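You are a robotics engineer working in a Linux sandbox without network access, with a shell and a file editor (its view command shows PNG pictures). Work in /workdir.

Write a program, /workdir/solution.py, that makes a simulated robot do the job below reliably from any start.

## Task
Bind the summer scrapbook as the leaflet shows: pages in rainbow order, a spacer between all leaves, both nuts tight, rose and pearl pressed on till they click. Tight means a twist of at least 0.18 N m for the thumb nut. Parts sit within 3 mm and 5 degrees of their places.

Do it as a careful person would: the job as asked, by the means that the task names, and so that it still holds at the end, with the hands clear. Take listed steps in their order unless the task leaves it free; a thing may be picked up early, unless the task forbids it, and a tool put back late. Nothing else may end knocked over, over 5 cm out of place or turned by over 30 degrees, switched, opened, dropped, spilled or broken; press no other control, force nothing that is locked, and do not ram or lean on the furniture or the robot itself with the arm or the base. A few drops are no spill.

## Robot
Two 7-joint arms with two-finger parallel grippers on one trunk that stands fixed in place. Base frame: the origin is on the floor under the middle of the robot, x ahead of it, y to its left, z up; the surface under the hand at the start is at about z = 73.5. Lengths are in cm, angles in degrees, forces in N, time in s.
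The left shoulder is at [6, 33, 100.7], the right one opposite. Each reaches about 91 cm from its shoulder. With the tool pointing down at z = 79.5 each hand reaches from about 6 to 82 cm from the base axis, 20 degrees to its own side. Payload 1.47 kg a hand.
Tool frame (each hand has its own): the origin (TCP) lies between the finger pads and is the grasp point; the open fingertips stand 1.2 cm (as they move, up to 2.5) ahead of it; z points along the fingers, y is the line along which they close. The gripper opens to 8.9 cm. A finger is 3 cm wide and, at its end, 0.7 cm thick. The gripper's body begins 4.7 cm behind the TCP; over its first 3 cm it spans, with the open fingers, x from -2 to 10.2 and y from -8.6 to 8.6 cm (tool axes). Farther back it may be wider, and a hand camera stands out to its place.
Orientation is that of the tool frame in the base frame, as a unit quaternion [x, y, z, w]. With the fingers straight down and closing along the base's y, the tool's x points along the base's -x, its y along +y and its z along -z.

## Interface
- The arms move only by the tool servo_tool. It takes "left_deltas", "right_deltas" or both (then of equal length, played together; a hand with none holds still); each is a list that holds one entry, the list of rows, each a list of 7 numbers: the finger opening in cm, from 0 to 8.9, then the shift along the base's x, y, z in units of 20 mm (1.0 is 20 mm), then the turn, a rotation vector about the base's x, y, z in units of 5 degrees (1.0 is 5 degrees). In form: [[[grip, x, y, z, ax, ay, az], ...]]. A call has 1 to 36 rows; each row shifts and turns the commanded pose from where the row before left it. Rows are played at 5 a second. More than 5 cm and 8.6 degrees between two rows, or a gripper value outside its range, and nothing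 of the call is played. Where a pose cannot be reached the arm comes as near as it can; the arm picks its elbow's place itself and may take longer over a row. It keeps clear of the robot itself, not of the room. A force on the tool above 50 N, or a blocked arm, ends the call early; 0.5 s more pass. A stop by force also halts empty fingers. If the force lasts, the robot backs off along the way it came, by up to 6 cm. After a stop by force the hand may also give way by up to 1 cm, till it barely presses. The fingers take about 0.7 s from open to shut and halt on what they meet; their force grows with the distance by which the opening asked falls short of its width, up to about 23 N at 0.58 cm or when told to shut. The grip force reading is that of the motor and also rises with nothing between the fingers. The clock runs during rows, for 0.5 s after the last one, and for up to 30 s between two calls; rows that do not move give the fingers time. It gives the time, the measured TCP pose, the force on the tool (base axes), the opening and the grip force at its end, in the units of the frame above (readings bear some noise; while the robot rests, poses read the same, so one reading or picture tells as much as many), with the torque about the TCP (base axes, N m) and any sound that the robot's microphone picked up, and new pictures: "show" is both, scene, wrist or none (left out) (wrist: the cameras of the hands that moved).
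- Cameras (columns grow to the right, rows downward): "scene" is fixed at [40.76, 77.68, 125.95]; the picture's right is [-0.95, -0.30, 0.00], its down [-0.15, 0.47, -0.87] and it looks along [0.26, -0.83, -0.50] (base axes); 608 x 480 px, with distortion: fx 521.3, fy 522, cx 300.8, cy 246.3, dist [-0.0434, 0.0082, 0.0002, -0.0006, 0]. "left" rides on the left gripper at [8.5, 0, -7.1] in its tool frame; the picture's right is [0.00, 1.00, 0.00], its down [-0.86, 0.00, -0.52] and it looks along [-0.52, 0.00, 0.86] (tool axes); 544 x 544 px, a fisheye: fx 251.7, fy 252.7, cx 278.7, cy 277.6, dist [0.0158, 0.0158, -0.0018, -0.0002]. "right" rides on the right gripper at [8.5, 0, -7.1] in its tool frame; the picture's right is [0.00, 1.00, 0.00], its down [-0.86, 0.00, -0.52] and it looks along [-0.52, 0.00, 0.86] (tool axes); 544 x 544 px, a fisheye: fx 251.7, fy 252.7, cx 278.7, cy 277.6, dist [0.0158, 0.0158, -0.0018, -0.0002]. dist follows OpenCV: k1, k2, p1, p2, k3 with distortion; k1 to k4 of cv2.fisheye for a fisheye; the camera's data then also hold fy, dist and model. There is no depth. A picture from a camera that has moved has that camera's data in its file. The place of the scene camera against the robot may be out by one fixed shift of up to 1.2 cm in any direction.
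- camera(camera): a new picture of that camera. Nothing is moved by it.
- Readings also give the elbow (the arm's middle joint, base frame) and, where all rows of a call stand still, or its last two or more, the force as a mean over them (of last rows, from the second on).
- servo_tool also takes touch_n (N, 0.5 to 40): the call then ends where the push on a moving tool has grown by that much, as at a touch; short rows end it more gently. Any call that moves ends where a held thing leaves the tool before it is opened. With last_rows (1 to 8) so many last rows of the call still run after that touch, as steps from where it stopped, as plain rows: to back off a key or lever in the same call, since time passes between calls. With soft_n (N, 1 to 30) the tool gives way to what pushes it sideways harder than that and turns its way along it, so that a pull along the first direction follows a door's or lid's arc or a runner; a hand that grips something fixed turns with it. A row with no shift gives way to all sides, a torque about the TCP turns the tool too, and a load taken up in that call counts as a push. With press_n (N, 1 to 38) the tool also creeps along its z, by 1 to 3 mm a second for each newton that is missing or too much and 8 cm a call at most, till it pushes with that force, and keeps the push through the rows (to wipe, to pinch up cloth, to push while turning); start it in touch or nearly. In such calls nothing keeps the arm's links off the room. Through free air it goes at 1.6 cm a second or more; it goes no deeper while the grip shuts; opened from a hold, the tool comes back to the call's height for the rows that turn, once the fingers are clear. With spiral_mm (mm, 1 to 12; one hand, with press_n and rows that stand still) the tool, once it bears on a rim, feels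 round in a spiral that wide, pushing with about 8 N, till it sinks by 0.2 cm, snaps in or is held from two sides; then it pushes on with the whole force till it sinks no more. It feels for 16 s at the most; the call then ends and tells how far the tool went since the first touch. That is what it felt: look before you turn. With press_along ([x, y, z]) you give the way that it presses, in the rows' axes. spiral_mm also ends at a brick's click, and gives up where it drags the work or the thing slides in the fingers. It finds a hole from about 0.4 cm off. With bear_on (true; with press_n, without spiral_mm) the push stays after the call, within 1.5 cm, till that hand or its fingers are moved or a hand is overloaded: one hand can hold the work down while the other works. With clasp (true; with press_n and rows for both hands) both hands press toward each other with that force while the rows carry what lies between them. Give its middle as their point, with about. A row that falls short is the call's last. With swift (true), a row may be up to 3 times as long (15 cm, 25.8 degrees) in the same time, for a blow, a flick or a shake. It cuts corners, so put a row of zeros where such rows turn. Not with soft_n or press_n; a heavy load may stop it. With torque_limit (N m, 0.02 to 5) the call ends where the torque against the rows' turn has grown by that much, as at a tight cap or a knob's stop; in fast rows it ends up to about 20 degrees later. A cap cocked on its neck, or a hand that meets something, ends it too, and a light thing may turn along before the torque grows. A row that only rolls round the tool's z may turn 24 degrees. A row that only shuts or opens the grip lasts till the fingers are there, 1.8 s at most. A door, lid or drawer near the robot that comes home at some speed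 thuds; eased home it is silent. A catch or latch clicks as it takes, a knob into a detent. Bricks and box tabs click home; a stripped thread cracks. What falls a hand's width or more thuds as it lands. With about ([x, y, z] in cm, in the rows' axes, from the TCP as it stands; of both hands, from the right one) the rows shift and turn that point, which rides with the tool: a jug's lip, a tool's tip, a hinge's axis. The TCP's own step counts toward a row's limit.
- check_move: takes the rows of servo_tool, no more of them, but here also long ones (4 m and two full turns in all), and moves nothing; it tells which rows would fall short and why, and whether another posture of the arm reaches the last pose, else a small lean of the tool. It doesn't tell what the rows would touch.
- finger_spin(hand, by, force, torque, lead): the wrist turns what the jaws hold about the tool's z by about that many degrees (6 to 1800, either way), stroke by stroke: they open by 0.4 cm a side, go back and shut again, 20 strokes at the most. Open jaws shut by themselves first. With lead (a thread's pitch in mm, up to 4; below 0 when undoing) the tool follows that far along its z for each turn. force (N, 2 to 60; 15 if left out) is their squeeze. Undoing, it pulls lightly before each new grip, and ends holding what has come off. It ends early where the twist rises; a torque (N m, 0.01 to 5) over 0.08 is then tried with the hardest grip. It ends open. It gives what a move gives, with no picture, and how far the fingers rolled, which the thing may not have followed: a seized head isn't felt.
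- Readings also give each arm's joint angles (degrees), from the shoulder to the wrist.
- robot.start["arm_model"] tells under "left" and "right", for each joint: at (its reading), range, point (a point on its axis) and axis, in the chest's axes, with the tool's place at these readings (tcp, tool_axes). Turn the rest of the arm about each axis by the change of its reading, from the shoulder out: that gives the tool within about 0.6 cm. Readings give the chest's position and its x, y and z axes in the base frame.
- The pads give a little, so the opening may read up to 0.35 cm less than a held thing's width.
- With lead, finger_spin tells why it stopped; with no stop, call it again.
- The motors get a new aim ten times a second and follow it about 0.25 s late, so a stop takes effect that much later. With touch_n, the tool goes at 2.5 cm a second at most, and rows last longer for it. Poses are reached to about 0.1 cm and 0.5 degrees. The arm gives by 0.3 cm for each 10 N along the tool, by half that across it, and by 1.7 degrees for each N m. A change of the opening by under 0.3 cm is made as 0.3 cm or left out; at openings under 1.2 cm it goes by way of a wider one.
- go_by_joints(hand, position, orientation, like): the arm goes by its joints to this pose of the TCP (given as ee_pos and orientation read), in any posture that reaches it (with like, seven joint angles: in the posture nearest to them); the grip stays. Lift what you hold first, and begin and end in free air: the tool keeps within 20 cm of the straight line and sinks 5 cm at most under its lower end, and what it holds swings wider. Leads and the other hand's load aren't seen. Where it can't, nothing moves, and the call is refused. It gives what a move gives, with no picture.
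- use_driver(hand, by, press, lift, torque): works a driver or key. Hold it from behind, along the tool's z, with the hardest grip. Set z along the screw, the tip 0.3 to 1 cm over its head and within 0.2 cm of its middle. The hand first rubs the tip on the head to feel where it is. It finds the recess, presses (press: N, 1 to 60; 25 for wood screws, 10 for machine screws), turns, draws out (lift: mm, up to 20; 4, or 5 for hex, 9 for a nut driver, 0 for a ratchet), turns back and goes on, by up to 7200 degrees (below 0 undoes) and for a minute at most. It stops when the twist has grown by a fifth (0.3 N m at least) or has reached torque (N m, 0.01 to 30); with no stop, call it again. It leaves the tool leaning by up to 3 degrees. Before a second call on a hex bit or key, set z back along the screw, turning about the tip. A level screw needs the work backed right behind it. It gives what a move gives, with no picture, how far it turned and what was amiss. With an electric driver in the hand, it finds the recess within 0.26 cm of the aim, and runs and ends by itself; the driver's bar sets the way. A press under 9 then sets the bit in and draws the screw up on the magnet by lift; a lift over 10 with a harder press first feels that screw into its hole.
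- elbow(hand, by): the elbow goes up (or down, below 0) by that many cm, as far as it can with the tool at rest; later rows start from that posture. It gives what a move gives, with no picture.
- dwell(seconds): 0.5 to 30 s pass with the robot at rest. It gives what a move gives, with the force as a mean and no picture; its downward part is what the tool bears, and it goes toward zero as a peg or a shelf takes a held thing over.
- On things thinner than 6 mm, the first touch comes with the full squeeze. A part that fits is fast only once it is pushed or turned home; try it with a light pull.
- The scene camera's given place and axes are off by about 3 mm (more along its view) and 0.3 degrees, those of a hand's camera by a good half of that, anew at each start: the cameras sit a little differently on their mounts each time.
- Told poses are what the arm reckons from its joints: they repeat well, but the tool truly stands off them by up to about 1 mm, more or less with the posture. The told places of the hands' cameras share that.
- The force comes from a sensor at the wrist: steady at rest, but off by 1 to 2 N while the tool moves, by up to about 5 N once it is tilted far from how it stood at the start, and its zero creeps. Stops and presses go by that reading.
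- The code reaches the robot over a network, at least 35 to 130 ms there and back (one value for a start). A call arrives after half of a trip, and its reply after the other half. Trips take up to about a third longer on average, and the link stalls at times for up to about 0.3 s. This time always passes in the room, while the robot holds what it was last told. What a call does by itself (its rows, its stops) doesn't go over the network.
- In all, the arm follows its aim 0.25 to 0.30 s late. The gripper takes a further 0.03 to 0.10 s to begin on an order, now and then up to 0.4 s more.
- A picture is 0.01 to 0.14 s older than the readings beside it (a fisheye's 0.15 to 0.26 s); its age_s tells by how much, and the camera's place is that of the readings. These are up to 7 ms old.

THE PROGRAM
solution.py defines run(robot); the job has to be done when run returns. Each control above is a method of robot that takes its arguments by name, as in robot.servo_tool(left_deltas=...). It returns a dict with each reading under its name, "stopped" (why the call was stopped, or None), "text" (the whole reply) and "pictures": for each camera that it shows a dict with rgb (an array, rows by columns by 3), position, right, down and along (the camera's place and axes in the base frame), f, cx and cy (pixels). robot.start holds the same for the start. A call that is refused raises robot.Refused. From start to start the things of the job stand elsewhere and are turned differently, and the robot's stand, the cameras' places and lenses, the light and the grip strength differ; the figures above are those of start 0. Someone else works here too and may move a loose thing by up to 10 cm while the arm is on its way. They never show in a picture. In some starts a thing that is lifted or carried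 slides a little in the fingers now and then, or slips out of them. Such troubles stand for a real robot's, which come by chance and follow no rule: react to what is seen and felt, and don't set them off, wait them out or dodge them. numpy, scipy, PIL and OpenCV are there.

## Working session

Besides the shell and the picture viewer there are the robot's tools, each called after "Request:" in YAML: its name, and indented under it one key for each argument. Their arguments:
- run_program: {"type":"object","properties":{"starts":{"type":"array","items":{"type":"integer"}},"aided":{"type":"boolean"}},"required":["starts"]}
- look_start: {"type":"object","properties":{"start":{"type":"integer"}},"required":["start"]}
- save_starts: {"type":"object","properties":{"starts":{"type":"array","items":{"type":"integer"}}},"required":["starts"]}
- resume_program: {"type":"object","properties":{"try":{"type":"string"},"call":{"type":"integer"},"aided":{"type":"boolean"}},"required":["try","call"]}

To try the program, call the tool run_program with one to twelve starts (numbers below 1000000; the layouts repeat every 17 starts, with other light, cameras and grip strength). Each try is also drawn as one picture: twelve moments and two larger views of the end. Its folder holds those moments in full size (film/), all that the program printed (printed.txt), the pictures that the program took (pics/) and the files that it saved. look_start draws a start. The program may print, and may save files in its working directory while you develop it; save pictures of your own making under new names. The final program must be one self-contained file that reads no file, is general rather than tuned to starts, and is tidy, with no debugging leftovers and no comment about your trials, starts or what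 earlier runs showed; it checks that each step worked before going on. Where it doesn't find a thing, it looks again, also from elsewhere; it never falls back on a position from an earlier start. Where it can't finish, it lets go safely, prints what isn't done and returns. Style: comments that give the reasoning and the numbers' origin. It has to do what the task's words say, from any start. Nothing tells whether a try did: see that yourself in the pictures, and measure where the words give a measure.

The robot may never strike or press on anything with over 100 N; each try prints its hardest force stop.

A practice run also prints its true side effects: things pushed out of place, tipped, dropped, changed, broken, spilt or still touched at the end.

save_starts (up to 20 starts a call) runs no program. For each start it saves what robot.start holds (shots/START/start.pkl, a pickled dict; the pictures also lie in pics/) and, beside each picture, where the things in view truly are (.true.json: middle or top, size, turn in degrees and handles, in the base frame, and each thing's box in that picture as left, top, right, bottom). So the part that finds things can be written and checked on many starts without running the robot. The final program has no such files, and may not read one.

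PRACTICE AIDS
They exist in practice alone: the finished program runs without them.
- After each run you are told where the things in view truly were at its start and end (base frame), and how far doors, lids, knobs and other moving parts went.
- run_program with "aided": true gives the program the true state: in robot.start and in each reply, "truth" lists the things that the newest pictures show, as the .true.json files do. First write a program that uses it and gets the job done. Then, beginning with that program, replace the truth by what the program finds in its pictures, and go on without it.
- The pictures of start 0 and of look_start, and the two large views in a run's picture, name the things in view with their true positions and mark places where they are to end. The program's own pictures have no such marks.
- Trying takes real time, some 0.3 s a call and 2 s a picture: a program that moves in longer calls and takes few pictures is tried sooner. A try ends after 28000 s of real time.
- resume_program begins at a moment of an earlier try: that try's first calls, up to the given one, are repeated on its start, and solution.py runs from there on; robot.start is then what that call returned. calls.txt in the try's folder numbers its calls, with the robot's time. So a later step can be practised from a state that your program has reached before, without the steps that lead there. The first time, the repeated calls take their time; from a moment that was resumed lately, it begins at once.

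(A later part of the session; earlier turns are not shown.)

```bash
cd /workdir/runs/012_start1 && grep -v "look v" log.txt | sed -n '1,92p' | cut -c1-215
```

```text
   3.3 #1 L park<get_ready go_by_joints [40.01 51.99 99.48] rv[ 0. -0.] yaw 0.2  F [-0.1, 0.2, 0.1] Tz 0.01 gap 8.87 0.2   
   6.4 #2 R park<get_ready go_by_joints [ 40.01 -52.02  99.5 ] rv[ 0.1 -0.1] yaw -0.2  F [0.1, -0.2, -0.1] Tz -0.01 gap 8.87 0.1   
   8.7 #3 L move<go_over  [61.97 37.96 97.47] rv[0.1 0.1] yaw -0.3 e[-0.03 -0.04 -0.03][ 0.1  0.1 -0.3] F [-0.2, 0.1, 0.1] Tz 0.0 gap 8.87 0.0   
  11.3 #5 L move<go_over  [62.01 12.96 97.53] rv[0.1 0.1] yaw -0.3 e[ 0.01 -0.04  0.03][ 0.1  0.1 -0.3] F [0.0, 0.2, -0.3] Tz 0.0 gap 8.87 0.0   
  14.8 #7 L move<send_home  [39.92 51.98 99.5 ] rv[0.1 0.1] yaw -0.3 e[-0.08 -0.02  0.  ][ 0.1  0.1 -0.3] F [0.1, 0.0, -0.1] Tz 0.0 gap 8.87 0.0   
  15.8 #8 L park<send_home go_by_joints [40.05 51.99 99.5 ] rv[0.1 0. ] yaw 0.1  F [0.0, 0.0, 0.2] Tz 0.01 gap 8.87 0.0   
  18.9 #9 R move<go_over  [ 62.02 -12.96  97.45] rv[-0.1  0.1] yaw 0.5 e[ 0.02  0.04 -0.05][-0.1  0.1  0.5] F [0.0, 0.0, 0.0] Tz -0.02 gap 8.87 0.1   
  21.3 #11 R move<go_over  [ 62.02 -38.    97.52] rv[-0.   0.1] yaw 0.5 e[0.02 0.   0.02][0.  0.1 0.5] F [0.3, 0.1, 0.0] Tz -0.01 gap 8.87 0.0   
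  21.3     spot red page 0 ['[53.3 34.4 75.3] 0.87'] 0.8s
  21.3     spot red page 1 ['[53.5 34.1 75.8] 0.84'] 0.7s
  21.3     spot orange page 1 ['[53.7 -5.4 76.4] 0.25'] 0.7s
  21.3     spot orange page 2 ['[ 53.5 -14.9  75.3] 0.80'] 0.7s
  21.3     spot orange page 3 ['[ 53.4 -14.9  75.4] 0.75'] 0.7s
  21.3     spot yellow page 0 ['[53.4 18.5 75.3] 0.76', '[53.5 26.5 75.6] 0.24'] 0.7s
  21.3     spot yellow page 1 ['[53.4 18.4 75.4] 0.80', '[53.4 26.7 75.5] 0.23'] 0.8s
  21.3     spot green page 2 ['[ 53.4 -30.8  75.3] 0.83'] 0.7s
  21.3     spot green page 3 ['[ 53.4 -30.9  75.4] 0.87'] 0.7s
  21.3     spot blue page 1 ['[52.9  2.  75.4] 0.81'] 0.7s
  21.3     spot blue page 2 ['[53.   1.6 75.4] 0.80', '[52.9 10.3 74.8] 0.24'] 0.7s
  21.3     spot violet page 0 ['[66.1 18.4 75.2] 0.84'] 0.7s
  21.3     spot violet page 1 ['[66.1 18.4 75.4] 0.86'] 0.7s
  38.6 #13 R move<go_over  [ 53.44 -14.93  88.8 ] rv[-0.1  0.1] yaw -99.8 e[-0.03 -0.05  0.05][-0.1  0.1  0.2] F [0.1, 0.0, -0.1] Tz -0.01 gap 8.87 0.1   
  42.6 #15 R move<go_over  [ 53.46 -14.94  88.85] rv[ 0.  -0.1] yaw 0.2 e[-0.01 -0.06  0.1 ][ 0.  -0.1  0.2] F [0.2, 0.1, -0.1] Tz -0.01 gap 8.87 0.0   
  44.7 #17 R move<go_over  [ 53.42 -14.91  88.8 ] rv[  0.1 -29.9] yaw 0.3 e[-0.05 -0.03  0.05][-0.1  0.1  0.2] F [0.1, 0.2, 0.0] Tz -0.06 gap 8.87 0.1   
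  49.1 #19 R move<go_over  [ 53.45 -14.92  88.82] rv[24.4  3.9] yaw 100.1 e[-0.02 -0.04  0.07][-0.2 -0.4 -0.1] F [0.4, 0.1, -0.1] Tz 0.02 gap 8.87 0.0   
  51.2 #21 R move<go_over  [ 53.47 -14.94  88.83] rv[-0.2 -0.3] yaw 100.3 e[ 0.   -0.06  0.08][-0.2 -0.3  0.3] F [0.0, 0.2, 0.0] Tz -0.01 gap 8.87 0.1   
  51.2   mount [-0.07  0.03 -0.18] [-0.05  0.14  0.11]
  55.9 #23 R move<send_home  [ 40.   -52.06  99.61] rv[-0.1  0.2] yaw 0.3 e[ 0.   -0.06  0.11][-0.1  0.2  0.3] F [0.2, 0.1, 0.0] Tz -0.01 gap 8.87 0.0   
  56.9 #24 R park<send_home go_by_joints [ 39.97 -51.93  99.48] rv[-0.2  0.3] yaw -0.1  F [0.2, 0.2, -0.1] Tz -0.01 gap 8.87 0.0   
  60.8 #25 L move<go_over  [53.28 18.33 88.68] rv[ 0.1 -0.1] yaw -100.2 e[-0.12 -0.06 -0.07][ 0.1 -0.1 -0.2] F [-0.3, 0.3, -0.1] Tz 0.0 gap 8.87 0.1   
  65.1 #27 L move<go_over  [53.28 18.4  88.71] rv[0.1 0.1] yaw -0.2 e[-0.12  0.01 -0.04][ 0.1  0.1 -0.2] F [-0.1, 0.3, 0.1] Tz -0.01 gap 8.87 0.1   
  67.2 #29 L move<go_over  [53.26 18.44 88.76] rv[ -0.4 -30. ] yaw -0.0 e[-0.14  0.05  0.01][-0.3 -0.  -0.2] F [0.2, 0.1, 0.1] Tz 0.02 gap 8.87 0.1   
  71.4 #31 L move<go_over  [53.3  18.41 88.73] rv[24.7  4.1] yaw 99.8 e[-0.1   0.02 -0.02][ 0.1 -0.1 -0.3] F [0.0, 0.4, -0.3] Tz 0.0 gap 8.87 0.0   
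  73.5 #33 L move<go_over  [53.23 18.43 88.73] rv[-0.1 -0.2] yaw 99.8 e[-0.17  0.04 -0.02][-0.1 -0.2 -0.2] F [-0.2, 0.4, 0.3] Tz 0.0 gap 8.87 0.0   
  73.5   mount [ 0.   -0.06 -0.28] [-0.04  0.28 -0.02]
  73.5     spot back cover 1 ['[66.1  1.7 74.6] 0.76'] 0.8s
  73.5     spot back cover 2 ['[66.2  1.4 74.6] 0.83'] 0.8s
  82.1 #35 L move<go_over  [58.53  5.44 86.78] rv[-0.1  0.2] yaw -27.5 e[-0.16  0.1   0.03][-0.1  0.3  0.2] F [0.0, 0.2, 0.1] Tz 0.0 gap 8.87 0.1   
  82.1     fit0 back cover recognise<inspect [14] [66.23  7.03 74.84] rv[0.  0.1] yaw 0.2 d [0.   0.14 0.18] [-0.3  0.4  0.3] sup 0.96 weak 0.94 vis 1.00 paint 0.83 0.06
  82.1 ===== spacer
  82.1     spot spacer 0 ['[67.3 32.  75.5] 0.92', '[67.3 28.4 75.5] 0.91', '[67.3 35.7 75.5] 0.91', '[67.3 39.2 75.6] 0.91'] 0.7s
  82.1     spot spacer 1 ['[67.3 28.5 75.6] 0.89', '[67.3 32.1 75.6] 0.87', '[67.3 35.7 75.6] 0.82'] 0.7s
  82.1     spot spacer 2 ['[ 67.4 -29.   75.4] 0.86', '[ 67.4 -32.7  75.4] 0.84', '[ 67.4 -36.2  75.4] 0.81'] 0.7s
  82.1     spot spacer 3 ['[ 67.4 -36.2  75.6] 0.85', '[ 67.4 -32.6  75.5] 0.85', '[ 67.4 -29.   75.5] 0.88'] 0.7s
  82.1   hold spacer left lean 0 w 1.6 cost 0.5  [0.   0.   1.98] rv[ 0. -0.] yaw 0.0 0.0s
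  87.7 #37 L move<go_over  [58.64 38.48 86.78] rv[-0.2 -0.2] yaw 5.8 e[-0.2   0.1   0.03][-0.2 -0.2  0. ] F [-0.2, 0.1, 0.3] Tz 0.0 gap 8.87 0.0   
  87.7     fit1 spacer recognise<inspect [15] [67.45 39.05 75.81] rv[ 0.  -0.3] yaw 0.0 d [ 0.15 -0.19  0.2 ] [-0.3  0.4  0.1] sup 1.00 weak 1.00 vis 1.00 paint 0.95 0.00
  87.7   hold spacer left lean 0 w 1.6 cost 0.5  [0.   0.   1.98] rv[ 0. -0.] yaw 0.0 0.0s
  89.4 #39 L move<go_over  [67.26 39.13 86.8 ] rv[-0.2 -0. ] yaw 0.2 e[-0.19  0.08  0.05][-0.2 -0.   0.2] F [0.5, 0.1, 0.1] Tz 0.0 gap 2.67 0.1   
  93.3 #40 L feel<pick_up  [67.28 39.15 79.  ] rv[-0.3  0.1] yaw 0.2 e[-0.17  0.1   0.01][-0.3  0.1  0.2] F [0.0, 0.4, 0.2] Tz 0.0 gap 2.67 0.0   
  93.3     fit2 spacer recognise<pick_up [16] [67.53 39.09 75.92] rv[-0.1 -0.7] yaw 0.1 d [0.09 0.04 0.11] [-0.1 -0.7  0.1] sup 1.00 weak 1.00 vis 1.00 paint 0.55 0.00
  93.3     fit3 spacer pick_up<bind [15, 16] [67.45 39.07 75.81] rv[ 0.2 -0. ] yaw 0.1 d [ 0.01  0.02 -0.  ] [ 0.2 -0.   0.1] sup 1.00 weak 1.00 vis 1.00 paint 0.95 0.00
  96.0 #42 L pick_up<bind  [67.29 39.13 77.89] rv[-0.2 -0. ] yaw 0.2 e[-0.16  0.06  0.1 ][-0.2 -0.   0.1] F [-0.4, 0.2, 0.0] Tz 0.01 gap 2.67 0.1   
  97.3 #43 L grip<pick_up  [67.29 39.13 77.88] rv[-0.2  0.1] yaw 0.2 e[-0.16  0.06  0.09][-0.2  0.1  0.1] F [-0.3, 0.3, -0.1] Tz 0.01 gap 1.59 20.9   
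  99.4 #44 L move<pick_up  [67.11 39.27 86.85] rv[-0.2 -0. ] yaw 0.2 e[-0.18  0.14  0.1 ][ 0.  -0.1  0. ] F [-0.1, 0.0, -0.1] Tz 0.0 gap 1.59 20.3   
 103.1 #45 L move<go_over  [56.87  3.59 86.78] rv[-0.2  0.1] yaw 0.2 e[-0.12  0.14  0.03][ 0.  -0.  -0.1] F [0.0, 0.0, -0.1] Tz -0.01 gap 1.59 20.4   
 103.1     fit4 spacer remeasure<sight_posts [17] [0.15 0.   2.04] rv[0.2 0.1] yaw -0.1 d [-0.02 -0.05 -0.03] [ 0.  -0.1 -0.2] sup 1.00 weak 1.00 vis 0.59 paint 0.46 0.00
 103.1     fit5 posts sight_posts<thread [17] [66.24  7.02 74.84] rv[0. 0.] yaw 0.2 d [ 0.01 -0.01  0.  ] [ 0.  0. -0.] sup 0.94 weak 0.94 vis 1.00 
 105.4 #47 L move<thread  [66.03  7.23 85.27] rv[-0.2  0.1] yaw 0.2 e[-0.07  0.19  0.04][0.  0.1 0.2] F [-0.2, 0.5, 0.3] Tz 0.0 gap 1.59 20.0   
 105.4     fit6 spacer remeasure<thread [18] [0.19 0.02 2.  ] rv[0.3 0.6] yaw -0.2 d [ 0.04  0.01 -0.03] [ 0.   0.6 -0.1] sup 1.00 weak 1.00 vis 0.59 paint 0.44 0.00
 107.0 #49 L move<thread  [66.01  7.24 84.92] rv[-0.5  0.5] yaw 0.2 e[-0.07  0.19  0.08][-0.2 -0.2  0.2] F [-0.1, 0.2, 0.0] Tz 0.0 gap 1.59 20.3   
 108.6 #50 L feel<thread  [65.99  7.21 84.68] rv[-0.5  0.5] yaw 0.2 e[-0.09  0.16  1.79][-0.2 -0.2  0.2] F [0.1, 0.2, 0.1] Tz 0.0 gap 1.59 20.8 STOP stopped in row 5 (left hand): the force on the tool changed by as 
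 108.6     fit7 spacer remeasure<thread [19] [0.19 0.03 2.  ] rv[0.3 0.6] yaw -0.2 d [-0.    0.01 -0.01] [ 0. -0. -0.] sup 0.97 weak 1.00 vis 0.59 paint 0.43 0.00
 110.1 #52 L move<thread  [66.18  7.02 84.78] rv[-0.5  1. ] yaw -0.2 e[ 0.02 -0.04 -0.06][-0.2  0.4 -0.2] F [-0.2, -0.1, 0.1] Tz 0.0 gap 1.59 20.2   
 114.8 #53 L feel<thread  [66.15  7.04 82.84] rv[-0.5  1. ] yaw -0.2 e[-0.01 -0.02 -0.05][-0.2  0.4 -0.2] F [0.1, 0.0, -0.4] Tz 0.01 gap 1.59 20.6   
 119.1 #54 L feel<thread  [66.13  7.1  77.63] rv[-0.5  1. ] yaw -0.2 e[-0.03  0.04 -0.11][-0.2  0.4 -0.2] F [-0.2, 0.2, -0.1] Tz 0.0 gap 1.59 20.3   
 120.7 #55 L feel<thread  [66.2   7.06 77.54] rv[-0.5  0.9] yaw -0.2 e[ 0.04 -0.    0.15][-0.2  0.3 -0.2] F [-0.5, 0.1, 0.9] Tz 0.01 gap 1.59 20.6 STOP stopped in row 4 (left hand): the force on the tool changed by 
 122.0 #56 L grip<release  [66.2   7.06 77.54] rv[-0.5  0.9] yaw -0.2 e[0. 0. 0.][0. 0. 0.] F [-0.2, -0.1, 0.0] Tz 0.0 gap 2.73 0.1   
 123.9 #57 L move<release  [66.13  7.02 86.71] rv[-0.1  0.9] yaw -0.3 e[-0.07 -0.04 -0.04][ 0.3 -0.  -0.1] F [-0.2, 0.2, 0.1] Tz 0.0 gap 2.73 0.0   
 125.8 #58 L move<go_over  [58.34 10.38 86.76] rv[0.  0.1] yaw -23.4 e[-0.1  -0.01  0.01][ 0.   0.1 -0.1] F [-0.3, 0.0, 0.2] Tz 0.0 gap 8.87 0.0   
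 125.8     fit8 spacer recognise<is_seated [20] [66.29  7.07 75.41] rv[-0.  -0.2] yaw -0.2 d [ 0.05  0.05 -0.03] [-0.  -0.2 -0.4] sup 0.81 weak 0.50 vis 1.00 paint 0.81 0.09
 125.8 ===== red page
 125.8   hold red page left lean 0 w 7.0 cost 0.5  [ 0.   -6.9   1.91] rv[ 0. -0.] yaw 0.0 0.0s
 128.5 #60 L move<go_over  [44.81 34.11 86.71] rv[ 0.3 -0.1] yaw 1.5 e[-0.03 -0.03 -0.04][ 0.3 -0.1 -0.2] F [-0.2, -0.1, 0.0] Tz 0.0 gap 8.87 0.1   
 128.5     fit9 red page recognise<inspect [21] [53.42 39.47 75.5 ] rv[-0.1  0.1] yaw 0.1 d [ 0.07 -0.22  0.2 ] [ 0.1 -0.6  0.2] sup 0.98 weak 0.97 vis 1.00 paint 0.94 0.04
 128.5   hold red page left lean 0 w 7.0 cost 0.5  [ 0.   -6.9   1.91] rv[ 0. -0.] yaw 0.0 0.0s
 130.2 #62 L move<go_over  [53.37 32.51 86.71] rv[ 0.3 -0.2] yaw 0.3 e[-0.06 -0.06 -0.04][ 0.3 -0.2  0.3] F [0.0, 0.2, -0.3] Tz 0.01 gap 8.09 0.2   
 134.1 #63 L feel<pick_up  [53.39 32.51 78.75] rv[ 0.3 -0.1] yaw 0.3 e[-0.04 -0.06 -0.06][ 0.3 -0.1  0.3] F [0.0, -0.3, 0.1] Tz 0.01 gap 8.09 0.0   
 134.1     fit10 red page recognise<pick_up [22] [53.45 39.48 75.5 ] rv[-0.  -0.2] yaw 0.1 d [0.03 0.01 0.  ] [-0.  -0.2 -0. ] sup 0.98 weak 0.96 vis 0.80 paint 0.86 0.05
 134.1     fit11 red page pick_up<bind [21, 22] [53.42 39.47 75.48] rv[ 0.  -0.2] yaw 0.1 d [ 0.    0.   -0.01] [ 0.  -0.2 -0. ] sup 0.98 weak 0.97 vis 0.90 paint 0.94 0.04
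 137.2 #65 L pick_up<bind  [53.4  32.52 77.31] rv[ 0.3 -0.2] yaw 0.3 e[-0.03 -0.05 -0.08][ 0.3 -0.2  0.3] F [-0.2, 0.1, -0.1] Tz 0.0 gap 8.09 0.0   
 139.1 #66 L grip<pick_up  [53.42 32.57 77.4 ] rv[ 0.1 -0.2] yaw 0.3 e[-0.01  0.    0.01][ 0.1 -0.2  0.3] F [-1.8, 0.7, 3.3] Tz -0.02 gap 6.99 27.4   
 141.2 #67 L move<pick_up  [53.38 32.56 86.66] rv[ 0.2 -0.2] yaw 0.3 e[-0.04 -0.01 -0.09][0.1 0.  0. ] F [0.1, 0.3, -0.1] Tz 0.0 gap 6.99 27.4   
 144.3 #68 L move<go_over  [56.74  3.42 86.59] rv[ 0.3 -0.5] yaw 0.3 e[-0.09 -0.05 -0.16][ 0.2 -0.2 -0.1] F [0.0, 0.0, -0.3] Tz 0.0 gap 6.99 26.8   
 144.3     fit12 red page remeasure<sight_posts [23] [ 0.08 -6.88  1.81] rv[-0.1 -0.4] yaw 0.1 d [ 0.05  0.01 -0.12] [ 0.  -0.2 -0.2] sup 0.97 weak 0.95 vis 0.65 paint 0.87 0.06
 144.3     fit13 posts sight_posts<thread [23] [66.24  7.04 74.84] rv[0. 0.] yaw 0.1 d [-0.    0.02 -0.  ] [ 0.   0.  -0.1] sup 0.88 weak 0.84 vis 1.00 
 146.6 #70 L move<thread  [66.08  0.11 84.5 ] rv[ 0.3 -0.5] yaw 0.3 e[-0.09 -0.05 -0.09][ 0.3 -0.   0.2] F [-0.1, 0.0, -0.7] Tz 0.01 gap 6.99 27.5   
 146.6     fit14 red page remeasure<thread [24] [ 0.09 -6.85  1.88] rv[-0. -0.] yaw 0.3 d [0.01 0.03 0.07] [0.1 0.4 0.2] sup 0.85 weak 0.78 vis 0.65 paint 0.85 0.05
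 148.1 #72 L move<thread  [66.08  0.15 84.24] rv[ 0.2 -0.1] yaw 0.3 e[-0.11 -0.04 -0.07][ 0.2 -0.1 -0. ] F [0.5, -0.1, -0.3] Tz 0.0 gap 6.99 27.1   
 152.8 #73 L feel<thread  [66.14  0.15 82.27] rv[ 0.2 -0.1] yaw 0.3 e[-0.05 -0.04 -0.09][ 0.2 -0.1 -0. ] F [0.1, -0.1, -0.2] Tz 0.0 gap 6.99 27.4   
 156.6 #74 L feel<thread  [66.13  0.11 77.75] rv[ 0.2 -0.1] yaw 0.3 e[-0.06 -0.08 -0.06][ 0.2 -0.1 -0. ] F [-0.2, 0.2, -0.2] Tz 0.0 gap 6.99 27.1   
 158.1 #75 L feel<thread  [66.13  0.1  77.48] rv[ 0.1 -0.1] yaw 0.3 e[-0.06 -0.09  0.02][ 0.1 -0.1 -0. ] F [0.2, -0.2, 0.5] Tz 0.01 gap 6.99 27.4   
```

```bash
cd /workdir/runs && for r in 012_start1 012_start10; do echo $r; grep -E "=====|hold |feel<thread.*STOP|posts|remeasure<thread|is_seated \[|PRINT" $r/log.txt | sed -E 's/STOP stopped.*/STOP/; s/ F \[.*gap/ gap/; s/rv\[[^]]*\] yaw [-0-9.]+ e.*gap/ /; s/weak.*//' | awk '{$1="";print}' | uniq | cut -c1-140 | awk '/remeasure/{c++; if(c>1) next} /=====/{c=0} {print}' ; done | head -190
```

```text
012_start1
 ===== spacer
 hold spacer left lean 0 w 1.6 cost 0.5 [0. 0. 1.98] rv[ 0. -0.] yaw 0.0 0.0s
 look v017 look_past<sight_posts
 fit4 spacer remeasure<sight_posts [17] [0.15 0. 2.04] rv[0.2 0.1] yaw -0.1 d [-0.02 -0.05 -0.03] [ 0. -0.1 -0.2] sup 1.00
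 fit5 posts sight_posts<thread [17] [66.24 7.02 74.84] rv[0. 0.] yaw 0.2 d [ 0.01 -0.01 0. ] [ 0. 0. -0.] sup 0.94
 #50 L feel<thread [65.99 7.21 84.68] 1.59 20.8 STOP
 #55 L feel<thread [66.2 7.06 77.54] 1.59 20.6 STOP
 fit8 spacer recognise<is_seated [20] [66.29 7.07 75.41] rv[-0. -0.2] yaw -0.2 d [ 0.05 0.05 -0.03] [-0. -0.2 -0.4] sup 0.81
 ===== red page
 hold red page left lean 0 w 7.0 cost 0.5 [ 0. -6.9 1.91] rv[ 0. -0.] yaw 0.0 0.0s
 look v023 look_past<sight_posts
 fit12 red page remeasure<sight_posts [23] [ 0.08 -6.88 1.81] rv[-0.1 -0.4] yaw 0.1 d [ 0.05 0.01 -0.12] [ 0. -0.2 -0.2] sup 0.97
 fit13 posts sight_posts<thread [23] [66.24 7.04 74.84] rv[0. 0.] yaw 0.1 d [-0. 0.02 -0. ] [ 0. 0. -0.1] sup 0.88
 fit15 red page recognise<is_seated [25] [66.17 7. 75.66] rv[-0.1 0. ] yaw 0.3 d [-0.07 -0.04 0.03] [-0.1 0. 0.2] sup 0.94
 ===== spacer
 hold spacer left lean 0 w 1.6 cost 0.4 [0. 0. 1.98] rv[ 0. -0.] yaw 0.0 0.0s
 look v028 look_past<sight_posts
 fit19 spacer remeasure<sight_posts [28] [0.09 0.01 1.9 ] rv[-0.3 -0.1] yaw -0.0 d [ 0.01 0.05 -0.07] [ 0. -0.2 -0.3] sup 1.00
 fit20 posts sight_posts<thread [28] [66.19 7.05 74.84] rv[0. 0.] yaw 0.2 d [-0.05 0.01 0. ] [0. 0. 0.1] sup 0.92
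 #93 L feel<thread [66.04 6.93 83.32] 1.59 20.2 STOP
 #96 L feel<thread [66.2 7.07 83.36] 1.59 20.4 STOP
 #99 L feel<thread [66.32 7.1 83.35] 1.59 20.7 STOP
 #102 L feel<thread [66.22 7.1 83.36] 1.59 19.8 STOP
 #105 L feel<thread [66.03 7.11 83.35] 1.59 20.6 STOP
 #108 L feel<thread [65.94 6.92 83.51] 1.59 20.3 STOP
 fit28 spacer recognise<is_seated [36] [66.21 6.96 76.42] rv[-0.1 -1.4] yaw 0.3 d [ 0.01 -0.09 0.18] [-0.1 -1.4 0.2] sup 0.88
 ===== orange page
 hold orange page right lean 0 w 7.0 cost 0.8 [ 0. -6.9 1.91] rv[ 0. -0.] yaw 0.0 0.0s
 look v039 look_past<sight_posts
 fit32 orange page remeasure<sight_posts [39] [-0.45 -6.93 2.34] rv[-0.5 -1.6] yaw -0.5 d [-0.38 0.03 0.33] [-0.1 -1.6 -0.2] sup 0.71
 fit33 posts sight_posts<thread [39] [66.22 6.82 74.84] rv[0. 0.] yaw 0.1 d [ 0.03 -0.23 -0. ] [ 0. 0. -0.1] sup 0.83
 #133 R feel<thread [66.6 -0.19 84.05] 6.99 27.6 STOP
 #136 R feel<thread [66.43 -0.22 84.1 ] 6.99 27.0 STOP
 fit37 orange page recognise<is_seated [43] [66.22 6.86 76.36] rv[0. 0.2] yaw -0.2 d [-0.01 0.04 -0.07] [ 0. 0.2 -0.3] sup 0.95
 ===== spacer
 hold spacer left lean 0 w 1.6 cost 0.4 [0. 0. 1.98] rv[ 0. -0.] yaw 0.0 0.0s
 look v046 look_past<sight_posts
 fit41 spacer remeasure<sight_posts [46] [0.08 0.04 1.91] rv[-0.2 -0.1] yaw 0.0 d [ 0.03 0.1 -0.01] [-0. -0.1 -0. ] sup 1.00
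 fit42 posts sight_posts<thread [46] [66.18 7.01 74.83] rv[0. 0.] yaw 0.1 d [-0.04 0.19 -0. ] [0. 0. 0.1] sup 0.88
 #163 L feel<thread [66.15 7.02 78.89] 1.59 20.2 STOP
 fit44 spacer recognise<is_seated [48] [66.18 7.01 77.51] rv[-0.2 -2. ] yaw 0.1 d [-0. 0. 0.47] [-0.2 -2. -0. ] sup 0.91
 PRINT not seated spacer
 ===== yellow page
 hold yellow page left lean 0 w 7.0 cost 0.8 [ 0. -6.9 1.91] rv[ 0. -0.] yaw 0.0 0.0s
 look v051 look_past<sight_posts
 fit48 yellow page remeasure<sight_posts [51] [ 0.08 -6.87 1.93] rv[-0. -0.4] yaw -0.1 d [ 0.04 0.03 -0.12] [ 0.2 -0.2 -0.2] sup 1.00
 fit49 posts sight_posts<thread [51] [66.2 7.04 74.83] rv[0. 0.] yaw 0.1 d [ 0.02 0.03 -0. ] [ 0. 0. -0.] sup 0.89
 fit51 yellow page recognise<is_seated [53] [66.2 7.02 77.27] rv[0. 0.2] yaw 0.2 d [-0.01 -0.02 0.04] [0. 0.2 0. ] sup 0.91
 ===== spacer
 hold spacer left lean 0 w 1.6 cost 0.5 [0. 0. 1.98] rv[ 0. -0.] yaw 0.0 0.0s
 look v056 look_past<sight_posts
 fit55 spacer remeasure<sight_posts [56] [0.06 0.01 2.14] rv[-0.5 -0.3] yaw 0.0 d [-0.02 0.11 0.07] [ 0. -0.1 0. ] sup 1.00
 fit56 posts sight_posts<thread [56] [66.19 6.99 74.83] rv[0. 0.] yaw 0.1 d [-0.01 -0.04 -0. ] [0. 0. 0.] sup 0.88
 #201 L feel<thread [66.05 6.91 83.53] 1.59 20.4 STOP
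 #204 L feel<thread [66.22 7.06 83.56] 1.59 20.7 STOP
 fit60 spacer recognise<is_seated [60] [66.15 7.08 77.61] rv[ 0.3 -0.6] yaw 0.1 d [-0.04 0.08 -0.22] [ 0.3 -0.6 0. ] sup 0.91
 ===== green page
 hold green page right lean 0 w 7.0 cost 0.5 [ 0. -6.9 1.91] rv[ 0. -0.] yaw 0.0 0.0s
 PRINT the right hand was stopped: stopped in row 7 (right hand): the held thing left the tool; the commanded pose is now the measured one
 hold green page right lean 0 w 7.0 cost 0.5 [ 0. -6.9 1.91] rv[ 0. -0.] yaw 0.0 0.0s
 look v069 look_past<sight_posts
 fit67 green page remeasure<sight_posts [69] [-0.04 -6.85 1.81] rv[ 0.1 -0.2] yaw -0.2 d [-0.01 0.08 -0.02] [ 0. -0.2 -0.1] sup 0.98
 fit68 posts sight_posts<thread [69] [66.24 6.86 74.83] rv[0. 0.] yaw -0.2 d [ 0.04 -0.13 -0. ] [ 0. 0. -0.4] sup 0.83
 fit70 green page recognise<is_seated [71] [66.31 6.85 77.94] rv[-0. 0.2] yaw -0.1 d [ 0.08 -0.02 -0.09] [-0. 0.2 0.1] sup 0.93
 ===== spacer
 hold spacer left lean 0 w 1.6 cost 30.7 [0. 0. 1.98] rv[ 0. -0.] yaw 0.0 0.0s
 PRINT the spacer is not where it was seen
 hold spacer right lean 3 w 1.6 cost 5.2 [-0.83 0. 2.05] rv[ 0. -3.] yaw 0.0 0.0s
 look v075 look_past<sight_posts
 fit75 spacer remeasure<sight_posts [75] [0.81 0.03 1.96] rv[ 0.1 -2.3] yaw 0.1 d [ 0.07 -0.04 -0.15] [ 0. 0.6 -0.1] sup 1.00
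 fit76 posts sight_posts<thread [75] [66.27 6.85 74.83] rv[0. 0.] yaw 0.1 d [ 0.03 -0.02 -0. ] [0. 0. 0.3] sup 0.82
 #278 R feel<thread [65.46 6.96 80.58] 1.59 20.6 STOP
 fit78 spacer recognise<is_seated [77] [66.24 6.91 78.48] rv[0. 0.1] yaw 0.3 d [-0.03 0.06 -0.15] [0. 0.1 0.2] sup 0.86
 ===== blue page
 hold blue page left lean 0 w 7.0 cost 1.1 [ 0. -6.9 1.91] rv[ 0. -0.] yaw 0.0 0.0s
 hold blue page right lean 0 w 7.0 cost 1.1 [ 0. -6.9 1.91] rv[ 0. -0.] yaw 0.0 0.0s
 look v080 look_past<sight_posts
 fit82 blue page remeasure<sight_posts [80] [-0.39 -6.95 2.24] rv[-0. -1.7] yaw -0.1 d [-0.39 -0.04 0.34] [-0.1 -1.7 -0.3] sup 0.70
 fit83 posts sight_posts<thread [80] [66.23 6.88 74.83] rv[0. 0.] yaw -0.1 d [-0.04 0.03 -0. ] [ 0. 0. -0.2] sup 0.90
 #300 R feel<thread [66.44 -0.27 84.1 ] 6.99 27.9 STOP
 #303 R feel<thread [66.32 -0.03 82.86] 6.99 27.6 STOP
 #306 R feel<thread [66.32 0.12 82.86] 6.99 27.4 STOP
 #309 R feel<thread [66.3 0.12 82.81] 6.99 27.7 STOP
 #312 R feel<thread [66.21 0.1 82.81] 6.99 27.2 STOP
 #315 R feel<thread [66.28 0.12 82.8 ] 6.99 27.5 STOP
 #318 R feel<thread [66.28 0.06 82.84] 6.99 28.0 STOP
 #321 R feel<thread [66.42 0.1 83.02] 6.99 27.6 STOP
 #324 R feel<thread [66.37 0.13 83.13] 6.99 27.5 STOP
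 #327 R feel<thread [66.3 0.23 82.83] 6.99 27.3 STOP
 #330 R feel<thread [66.11 0.1 82.8 ] 6.99 28.0 STOP
 #333 R feel<thread [66.08 -0. 82.83] 6.99 27.1 STOP
 #336 R feel<thread [66.39 -0.05 82.83] 6.99 27.7 STOP
 PRINT Not done: the blue page does not go down the posts
012_start10
 ===== spacer
 hold spacer left lean 9 w 1.6 cost 10.9 [-0.39 0. 2.18] rv[ 0. -9.] yaw 0.0 0.0s
 look v017 look_past<sight_posts
 fit4 spacer remeasure<sight_posts [17] [0.11 0.05 2.11] rv[-0.4 -8.6] yaw 0.1 d [ 0.07 -0.01 -0.12] [-0.1 0.4 0.4] sup 0.99
 fit5 posts sight_posts<thread [17] [71.28 -3. 74.86] rv[ 0. -0.] yaw 0.6 d [-0. 0.08 -0. ] [ 0. -0. 0.4] sup 0.95
 #54 L feel<thread [70.9 -2.88 83.55] 1.6 20.5 STOP
 #57 L feel<thread [70.95 -2.92 83.51] 1.6 20.9 STOP
 #62 L feel<thread [71. -2.94 77.63] 1.6 20.9 STOP
 fit9 spacer recognise<is_seated [21] [71.28 -2.97 75.37] rv[ 0.1 -1.1] yaw 1.0 d [ 0. 0.03 -0.09] [ 0.1 -1.1 0.4] sup 0.80
 PRINT not seated spacer
 ===== red page
 hold red page right lean 15 w 5.2 cost 27.8 [-0. -8.18 2.61] rv[15. -0.] yaw 90.0 0.1s
 hold red page right lean 18 w 5.2 cost 27.9 [-0. -7.59 2.66] rv[18. -0.] yaw 90.0 0.1s
 look v024 look_past<sight_posts
 fit13 red page remeasure<sight_posts [24] [ 6.33 -0.02 4.73] rv[ -0.3 -17.9] yaw 89.6 d [ 0.04 0.13 -0.06] [-0.1 0. -0.2] sup 0.99
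 fit14 posts sight_posts<thread [24] [71.33 -3.02 74.86] rv[ 0. -0.] yaw 0.5 d [ 0.05 -0.02 -0. ] [ 0. 0. -0.1] sup 0.81
 #82 R feel<thread [ 71.55 -10.39 84.59] 5.19 27.4 STOP
 #85 R feel<thread [ 71.45 -10.34 83.64] 5.19 27.2 STOP
 #88 R feel<thread [ 71.39 -10.33 83.6 ] 5.19 27.5 STOP
 #91 R feel<thread [ 71.39 -10.34 83.52] 5.19 27.3 STOP
 fit20 red page recognise<is_seated [30] [71.23 -3.02 75.7 ] rv[-0.1 -0. ] yaw 0.1 d [-0.1 -0.01 0.04] [-0.1 -0. -0.4] sup 0.93
 ===== spacer
 hold spacer left lean 9 w 1.6 cost 11.0 [-1.09 0. 2.18] rv[ 0. -9.] yaw 0.0 0.0s
 look v033 look_past<sight_posts
 fit24 spacer remeasure<sight_posts [33] [0.78 0.06 2.37] rv[ 0. -8.5] yaw 0.2 d [ 0.04 -0.01 -0.08] [ 0. 0.7 -0. ] sup 1.00
 fit25 posts sight_posts<thread [33] [71.19 -2.97 74.86] rv[ 0. -0.] yaw 0.7 d [-0.14 0.05 -0. ] [ 0. -0. 0.3] sup 0.92
 #116 L feel<thread [70.05 -2.88 83.43] 1.6 20.2 STOP
 fit28 spacer recognise<is_seated [36] [71.25 -2.95 76.61] rv[-0.2 -0.4] yaw 0.9 d [0.06 0.02 0.35] [-0.2 -0.4 0.2] sup 0.81
 PRINT not seated spacer
 ===== orange page
 hold orange page right lean 0 w 7.0 cost 0.4 [ 0. -6.9 1.91] rv[ 0. -0.] yaw 0.0 0.0s
 look v039 look_past<sight_posts
 fit32 orange page remeasure<sight_posts [39] [ 0.05 -6.83 1.88] rv[-0. 0.1] yaw 0.0 d [ 0.01 0.06 -0.06] [-0.1 -0.2 -0. ] sup 0.95
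 fit33 posts sight_posts<thread [39] [71.25 -3.03 74.86] rv[ 0. -0.] yaw 0.7 d [ 0.06 -0.05 0. ] [-0. 0. -0.1] sup 0.88
 #141 R feel<thread [71.31 -9.82 82.95] 7.0 27.6 STOP
 #144 R feel<thread [71.34 -9.89 83.03] 7.0 27.2 STOP
 #147 R feel<thread [71.38 -9.83 82.94] 7.0 27.4 STOP
 #150 R feel<thread [71.23 -9.81 82.97] 7.0 27.3 STOP
 #153 R feel<thread [71.17 -9.86 83.07] 7.0 27.8 STOP
 fit40 orange page recognise<is_seated [46] [71.2 -3.1 76.51] rv[-0.1 -0.1] yaw 1.0 d [-0.05 -0.07 0.05] [-0.1 -0.1 0.4] sup 0.94
 ===== spacer
 hold spacer left lean 9 w 1.6 cost 10.9 [-0.39 0. 2.18] rv[ 0. -9.] yaw 0.0 0.0s
 look v049 look_past<sight_posts
 fit44 spacer remeasure<sight_posts [49] [0.25 0.03 1.96] rv[ 0. -8.3] yaw -0.2 d [ 0.09 0.08 -0.15] [ 0. 0.8 -0.1] sup 1.00
 fit45 posts sight_posts<thread [49] [71.21 -3. 74.86] rv[ 0. -0.] yaw 1.0 d [-0.04 0.02 -0. ] [ 0. -0. 0.4] sup 0.95
 #178 L feel<thread [70.69 -2.93 83.56] 1.6 21.6 STOP
 #183 L feel<thread [70.67 -2.95 79.07] 1.6 21.8 STOP
 fit48 spacer recognise<is_seated [52] [71.17 -2.92 77.29] rv[0.1 0.3] yaw 1.0 d [-0.04 0.08 0.23] [ 0.1 0.3 -0. ] sup 0.88
 ===== yellow page
 hold yellow page right lean 0 w 7.0 cost 0.9 [ 0. -6.9 1.91] rv[ 0. -0.] yaw 0.0 0.0s
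 look v055 look_past<sight_posts
 fit52 yellow page remeasure<sight_posts [55] [-0.11 -6.83 1.99] rv[-0.2 0. ] yaw -0.3 d [-0.01 0.02 0.02] [-0. -0.2 -0.1] sup 0.95
 fit53 posts sight_posts<thread [55] [71.23 -3. 74.86] rv[ 0. -0.] yaw 0.5 d [0.02 0.01 0. ] [ 0. -0. -0.5] sup 0.91
 #203 R feel<thread [71.44 -9.78 84.21] 7.0 27.4 STOP
 #208 R feel<thread [71.38 -9.81 79.25] 7.0 27.1 STOP
 fit56 yellow page recognise<is_seated [58] [71.25 -2.97 77.29] rv[-0. 0.1] yaw 0.7 d [0.02 0.03 0.03] [-0. 0.1 0.2] sup 0.95
 ===== spacer
 hold spacer left lean 9 w 1.6 cost 10.8 [-0.39 0. 2.18] rv[ 0. -9.] yaw 0.0 0.0s
 look v061 look_past<sight_posts
 fit60 spacer remeasure<sight_posts [61] [0.12 0.07 2.23] rv[ 0.1 -8. ] yaw -0.3 d [ 0.14 0.05 -0.16] [ 0.1 0.9 -0.3] sup 1.00
 fit61 posts sight_posts<thread [61] [71.23 -3.01 74.86] rv[ 0. -0.] yaw 0.9 d [-0. -0.01 -0. ] [ 0. -0. 0.4] sup 0.90
 fit63 spacer recognise<is_seated [63] [71.23 -3.02 77.62] rv[0.2 0.1] yaw 0.7 d [ 0. -0.02 -0.23] [ 0.2 0.1 -0.2] sup 0.70
 ===== green page
 hold green page right lean 0 w 7.0 cost 0.5 [ 0. -6.9 1.91] rv[ 0. -0.] yaw 0.0 0.0s
 look v066 look_past<sight_posts
 fit67 green page remeasure<sight_posts [66] [-0.04 -6.83 1.88] rv[ 0.1 -0. ] yaw 0.2 d [-0.04 0.07 0.03] [ 0. 0.1 -0. ] sup 0.94
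 fit68 posts sight_posts<thread [66] [71.22 -3.03 74.86] rv[ 0. -0.] yaw 0.5 d [-0. -0.02 -0. ] [ 0. 0. -0.4] sup 0.80
 fit70 green page recognise<is_seated [68] [71.22 -2.97 78.09] rv[-0.1 -0.1] yaw 1.0 d [-0. 0.05 0.04] [-0.1 -0.1 0.6] sup 0.94
 ===== spacer
 hold spacer right lean 3 w 1.6 cost 3.8 [-0.13 0. 2.05] rv[ 0. -3.] yaw 0.0 0.0s
 PRINT the spacer is not where it was seen
 hold spacer right lean 3 w 1.6 cost 3.6 [-0.13 0. 2.05] rv[ 0. -3.] yaw 0.0 0.0s
 look v072 look_past<sight_posts
 fit75 spacer remeasure<sight_posts [72] [0.1 0.04 1.75] rv[-0.2 -2.5] yaw -0.1 d [ 0.1 -0.03 -0.14] [ 0. 0.7 -0.2] sup 0.99
 fit76 posts sight_posts<thread [72] [71.22 -2.98 74.86] rv[ 0. -0.] yaw 0.5 d [0. 0.05 0. ] [0. 0. 0.1] sup 0.87
 #272 R feel<thread [71.06 -2.93 83.37] 1.6 20.9 STOP
 #275 R feel<thread [71.2 -2.89 83.4 ] 1.6 20.3 STOP
 #278 R feel<thread [71.18 -2.87 83.37] 1.6 20.3 STOP
 #281 R feel<thread [71.08 -2.85 83.41] 1.6 20.2 STOP
 #284 R feel<thread [70.94 -2.92 83.43] 1.6 20.5 STOP
 #287 R feel<thread [70.96 -3.02 83.55] 1.6 20.3 STOP
 #290 R feel<thread [70.96 -2.97 83.64] 1.6 20.1 STOP
 #294 R feel<thread [70.94 -2.95 80.65] 1.6 20.5 STOP
 #295 R feel<thread [70.98 -2.9 80.65] 1.6 20.2 STOP
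 fit85 spacer recognise<is_seated [81] [71.2 -2.94 78.65] rv[0.3 0.1] yaw 0.2 d [-0.03 0.03 -0.01] [ 0.3 0.1 -0.4] sup 0.91
 ===== blue page
 hold blue page right lean 0 w 7.0 cost 0.7 [ 0. -6.9 1.91] rv[ 0. -0.] yaw 0.0 0.0s
 look v084 look_past<sight_posts
 fit89 blue page remeasure<sight_posts [84] [-0.33 -6.93 2.32] rv[-0.5 -1.8] yaw 0.1 d [-0.31 -0.01 0.35] [-0.3 -1.5 -0.1] sup 0.69
 fit90 posts sight_posts<thread [84] [71.23 -3. 74.86] rv[ 0. -0.] yaw 0.3 d [ 0.01 -0.02 0. ] [ 0. 0. -0.3] sup 0.83
 #313 R feel<thread [ 71.57 -10. 84.19] 7.0 27.4 STOP
 #316 R feel<thread [ 71.47 -10.04 84.22] 7.0 27.7 STOP
 #321 R feel<thread [71.29 -9.77 80.79] 7.0 27.3 STOP
 fit94 blue page recognise<is_seated [88] [71.31 -2.97 78.85] rv[-0.1 -0. ] yaw -0.3 d [ 0.08 0.03 -0. ] [-0.1 -0. -0.5] sup 0.96
 ===== spacer
```

```bash
cd /workdir/runs && grep -v "look v" 012_start1/log.txt | awk '/#90 /,/#115 /' | sed -E 's/STOP stopped.*/STOP/; s/ Tz.*gap [0-9.]+ [0-9.]+//; s/weak.*//' | awk '{$1="";print}' | cut -c1-170; grep -v "look v" 012_start10/log.txt | tail -42 | sed -E 's/STOP stopped.*/STOP/; s/ e\[.*gap/ gap/; s/weak.*vis//' | awk '{$1="";print}' | cut -c1-170 | grep -v "go_over\|send_home"
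```

```text
 #90 L move<thread [66. 6.93 85.08] rv[ 0.5 -0.2] yaw 0.3 e[-0.1 -0.12 -0.01][ 0.1 -0.1 0.2] F [-0.4, -0.1, -0.2]
 fit21 spacer remeasure<thread [29] [0.12 0.01 1.84] rv[-0.3 0.4] yaw -0.1 d [ 0.03 0. -0.06] [ 0. 0.5 -0.1] sup 1.00
 #92 L move<thread [65.98 6.94 84.71] rv[0.3 0.2] yaw -0.2 e[-0.11 -0.11 0.03][ 0. -0.2 -0.3] F [0.1, -0.2, -0.1]
 #93 L feel<thread [66.04 6.93 83.32] rv[0.3 0.2] yaw -0.2 e[-0.05 -0.12 0.59][ 0. -0.2 -0.3] F [0.3, 0.0, 0.7] STOP
 fit22 spacer remeasure<thread [30] [0.02 0.04 1.93] rv[-0.3 0.5] yaw -0.4 d [-0.1 0.03 0.08] [ 0. 0. -0.3] sup 0.74
 #95 L move<thread [66.2 7.07 83.51] rv[0.6 0.8] yaw -0.2 e[-0.07 -0.01 -0.06][ 0.2 0.3 -0. ] F [0.0, -0.4, -0.2]
 #96 L feel<thread [66.2 7.07 83.36] rv[0.6 0.8] yaw -0.2 e[-0.07 -0.01 0.54][ 0.2 0.3 -0. ] F [-0.3, 0.0, 0.3] STOP
 fit23 spacer remeasure<thread [31] [-0.05 0.03 1.99] rv[-0.3 0.8] yaw -0.1 d [-0.07 -0.01 0.06] [0. 0.4 0.3] sup 0.66
 #98 L move<thread [66.25 7.15 83.55] rv[0.1 0.7] yaw 0.3 e[-0.06 0.02 -0.06][-0.2 -0.2 0.3] F [-1.0, -1.3, -0.1]
 #99 L feel<thread [66.32 7.1 83.35] rv[0.1 0.6] yaw 0.3 e[ 0.01 -0.03 0.47][-0.2 -0.3 0.3] F [-0.4, -0.6, 0.4] STOP
 fit24 spacer remeasure<thread [32] [-0.03 -0.03 1.99] rv[-0.3 0.5] yaw 0.1 d [ 0.01 -0.05 -0. ] [ 0. -0.3 0.2] sup 0.69
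 #101 L move<thread [66.19 7.14 83.53] rv[0.1 0.7] yaw 0.3 e[-0.01 0.06 -0.07][-0.2 0.2 0.1] F [-0.2, -1.3, -0.1]
 #102 L feel<thread [66.22 7.1 83.36] rv[0.6 0.8] yaw 0.2 e[0.02 0.02 0.48][ 0.3 0.3 -0.1] F [-0.8, -0.3, 0.5] STOP
 fit25 spacer remeasure<thread [33] [0.13 0.01 1.89] rv[-0.3 0.2] yaw 0.0 d [ 0.16 0.04 -0.1 ] [ 0. -0.3 -0.1] sup 0.76
 #104 L move<thread [65.99 7.04 83.63] rv[0.2 0. ] yaw 0.3 e[-0. -0.01 0.02][-0.1 -0.2 0.2] F [1.0, 0.2, 0.3]
 #105 L feel<thread [66.03 7.11 83.35] rv[0.2 0.1] yaw 0.3 e[0.04 0.06 0.58][-0.1 -0.1 0.2] F [0.8, 0.0, 0.9] STOP
 fit26 spacer remeasure<thread [34] [ 0.18 -0.01 1.88] rv[-0.3 -0. ] yaw 0.2 d [ 0.05 -0.02 -0. ] [ 0. -0.3 0.2] sup 0.69
 #107 L move<thread [65.96 6.97 83.62] rv[0.2 0. ] yaw 0.3 e[-0.01 0.01 0.02][-0. 0. -0.1] F [1.3, 0.7, -0.1]
 #108 L feel<thread [65.94 6.92 83.51] rv[0.3 0. ] yaw 0.2 e[-0.03 -0.04 0.74][ 0.1 0. -0.2] F [0.5, 0.3, -0.4] STOP
 fit27 spacer remeasure<thread [35] [0.07 0.02 1.86] rv[-0.3 0.6] yaw -0.0 d [-0.11 0.03 -0.02] [-0. 0.6 -0.2] sup 0.84
 #110 L move<thread [66.12 7.03 83.85] rv[0.1 0.5] yaw 0.2 e[-0.06 0.04 0.09][-0.2 -0.1 0.1] F [0.0, -0.2, 0.0]
 #111 L feel<thread [66.14 6.99 82.84] rv[0.1 0.5] yaw 0.2 e[-0.04 -0. 0.09][-0.2 -0.1 0.1] F [-0.4, 0.0, 0.0]
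 #112 L feel<thread [66.13 6.96 78.45] rv[0.1 0.5] yaw 0.2 e[-0.05 -0.03 0.05][-0.2 -0.1 0.1] F [-0.2, -0.2, 0.1]
 #113 L feel<thread [66.16 6.94 78.13] rv[0.1 0.5] yaw 0.2 e[-0.02 -0.05 0.08][-0.2 -0.1 0.1] F [-0.4, 0.0, -0.1]
 #114 L grip<release [66.13 7.06 78.15] rv[0.1 0.5] yaw 0.2 e[-0.05 0.07 0.1 ][-0.2 -0.1 0.1] F [-0.1, 0.1, 0.0]
 #115 L move<release [66.14 7. 86.83] rv[0.1 0.5] yaw 0.2 e[-0.04 0.01 0.08][-0.2 -0.1 0.1] F [-0.2, 0.0, -0.2]
 #405 R feel<pick_up [ 72.32 -46.13 79.17] rv[-0.1 -2.6] yaw 0.7 gap 2.67 0.0
 fit122 spacer recognise<pick_up [112] [ 72.56 -46.12 76. ] rv[ 0.1 -0.8] yaw 0.1 d [ 0.08 -0.03 0.11] [ 0.1 -0.8 -0.1] sup 1.00 1.00 paint 0.67 0.00
 fit123 spacer pick_up<bind [111, 112] [ 72.49 -46.11 75.89] rv[-0.3 -0.1] yaw 0.1 d [ 0. -0.02 -0. ] [-0.3 -0.1 -0.1] sup 1.00 1.00 paint 0.98 0.00
 #407 R pick_up<bind [ 72.32 -46.13 78.02] rv[-0.1 -2.6] yaw 0.7 gap 2.67 0.0
 #408 R grip<pick_up [ 72.37 -46.18 78.35] rv[-0.1 -2.6] yaw 0.7 gap 0.76 0.0 STOP
 PRINT the fingers missed the spacer
 #409 R grip<bind [ 72.35 -46.18 78.37] rv[-0.1 -2.5] yaw 0.7 gap 1.6 0.2
 spot spacer 115 ['[ 72.6 -45.7 76. ] 0.87'] 3.5s
 spot spacer 116 ['[ 72.6 -45.8 75.9] 0.95', '[ 72.6 -45.8 75.9] 0.95', '[ 72.6 -45.8 75.9] 0.95', '[ 72.6 -45.8 76. ] 0.94'] 3.6s
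 hold spacer right lean 3 w 1.6 cost 4.2 [-0.13 0. 2.05] rv[ 0. -3.] yaw 0.0 0.0s
 fit124 spacer recognise<inspect [117] [ 72.57 -45.78 75.9 ] rv[ 0.2 -0.3] yaw 4.6 d [-0.02 0.04 0.04] [ 0.1 0.2 -0. ] sup 1.00 1.00 paint 0.98 0.00
 hold spacer right lean 3 w 1.6 cost 4.2 [-0.13 0. 2.05] rv[ 0. -3.] yaw 0.0 0.0s
 #425 R feel<pick_up [ 72.48 -45.84 79.27] rv[ 0.2 -2.6] yaw 4.9 gap 2.67 0.1
 fit125 spacer recognise<pick_up [118] [ 72.63 -45.82 75.98] rv[ 0. -0.6] yaw 4.6 d [ 0.07 -0.04 0.09] [ 0. -0.6 -0. ] sup 1.00 1.00 paint 0.70 0.00
 fit126 spacer pick_up<bind [117, 118] [ 72.58 -45.81 75.89] rv[-0.5 -0.1] yaw 4.6 d [ 0.01 -0.02 -0. ] [-0.5 -0.1 -0. ] sup 1.00 1.00 paint 0.98 0.00
 #427 R pick_up<bind [ 72.49 -45.85 78.09] rv[ 0.2 -2.6] yaw 4.9 gap 2.67 0.0
 #428 R grip<pick_up [ 72.53 -45.88 78.35] rv[ 0.2 -2.6] yaw 4.9 gap 0.8 0.0 STOP
 PRINT the fingers missed the spacer
 #429 R grip<bind [ 72.52 -45.87 78.36] rv[ 0.2 -2.6] yaw 4.9 gap 1.6 0.1
 spot spacer 121 ['[84.7 -8.8 75.5] 0.26', '[85.3 -8.2 74.3] 0.24', '[ 72.6 -45.2 76.1] 0.36', '[ 72.6 -45.8 76. ] 0.87'] 3.4s
 spot spacer 122 ['[ 72.6 -45.8 75.8] 0.97', '[ 72.6 -45.8 75.8] 0.97', '[ 72.6 -45.8 75.9] 0.97', '[ 72.6 -45.8 75.9] 0.97'] 3.4s
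 PRINT the spacer lies out of reach
 PRINT Not done: the spacer is not in the book
 END
```

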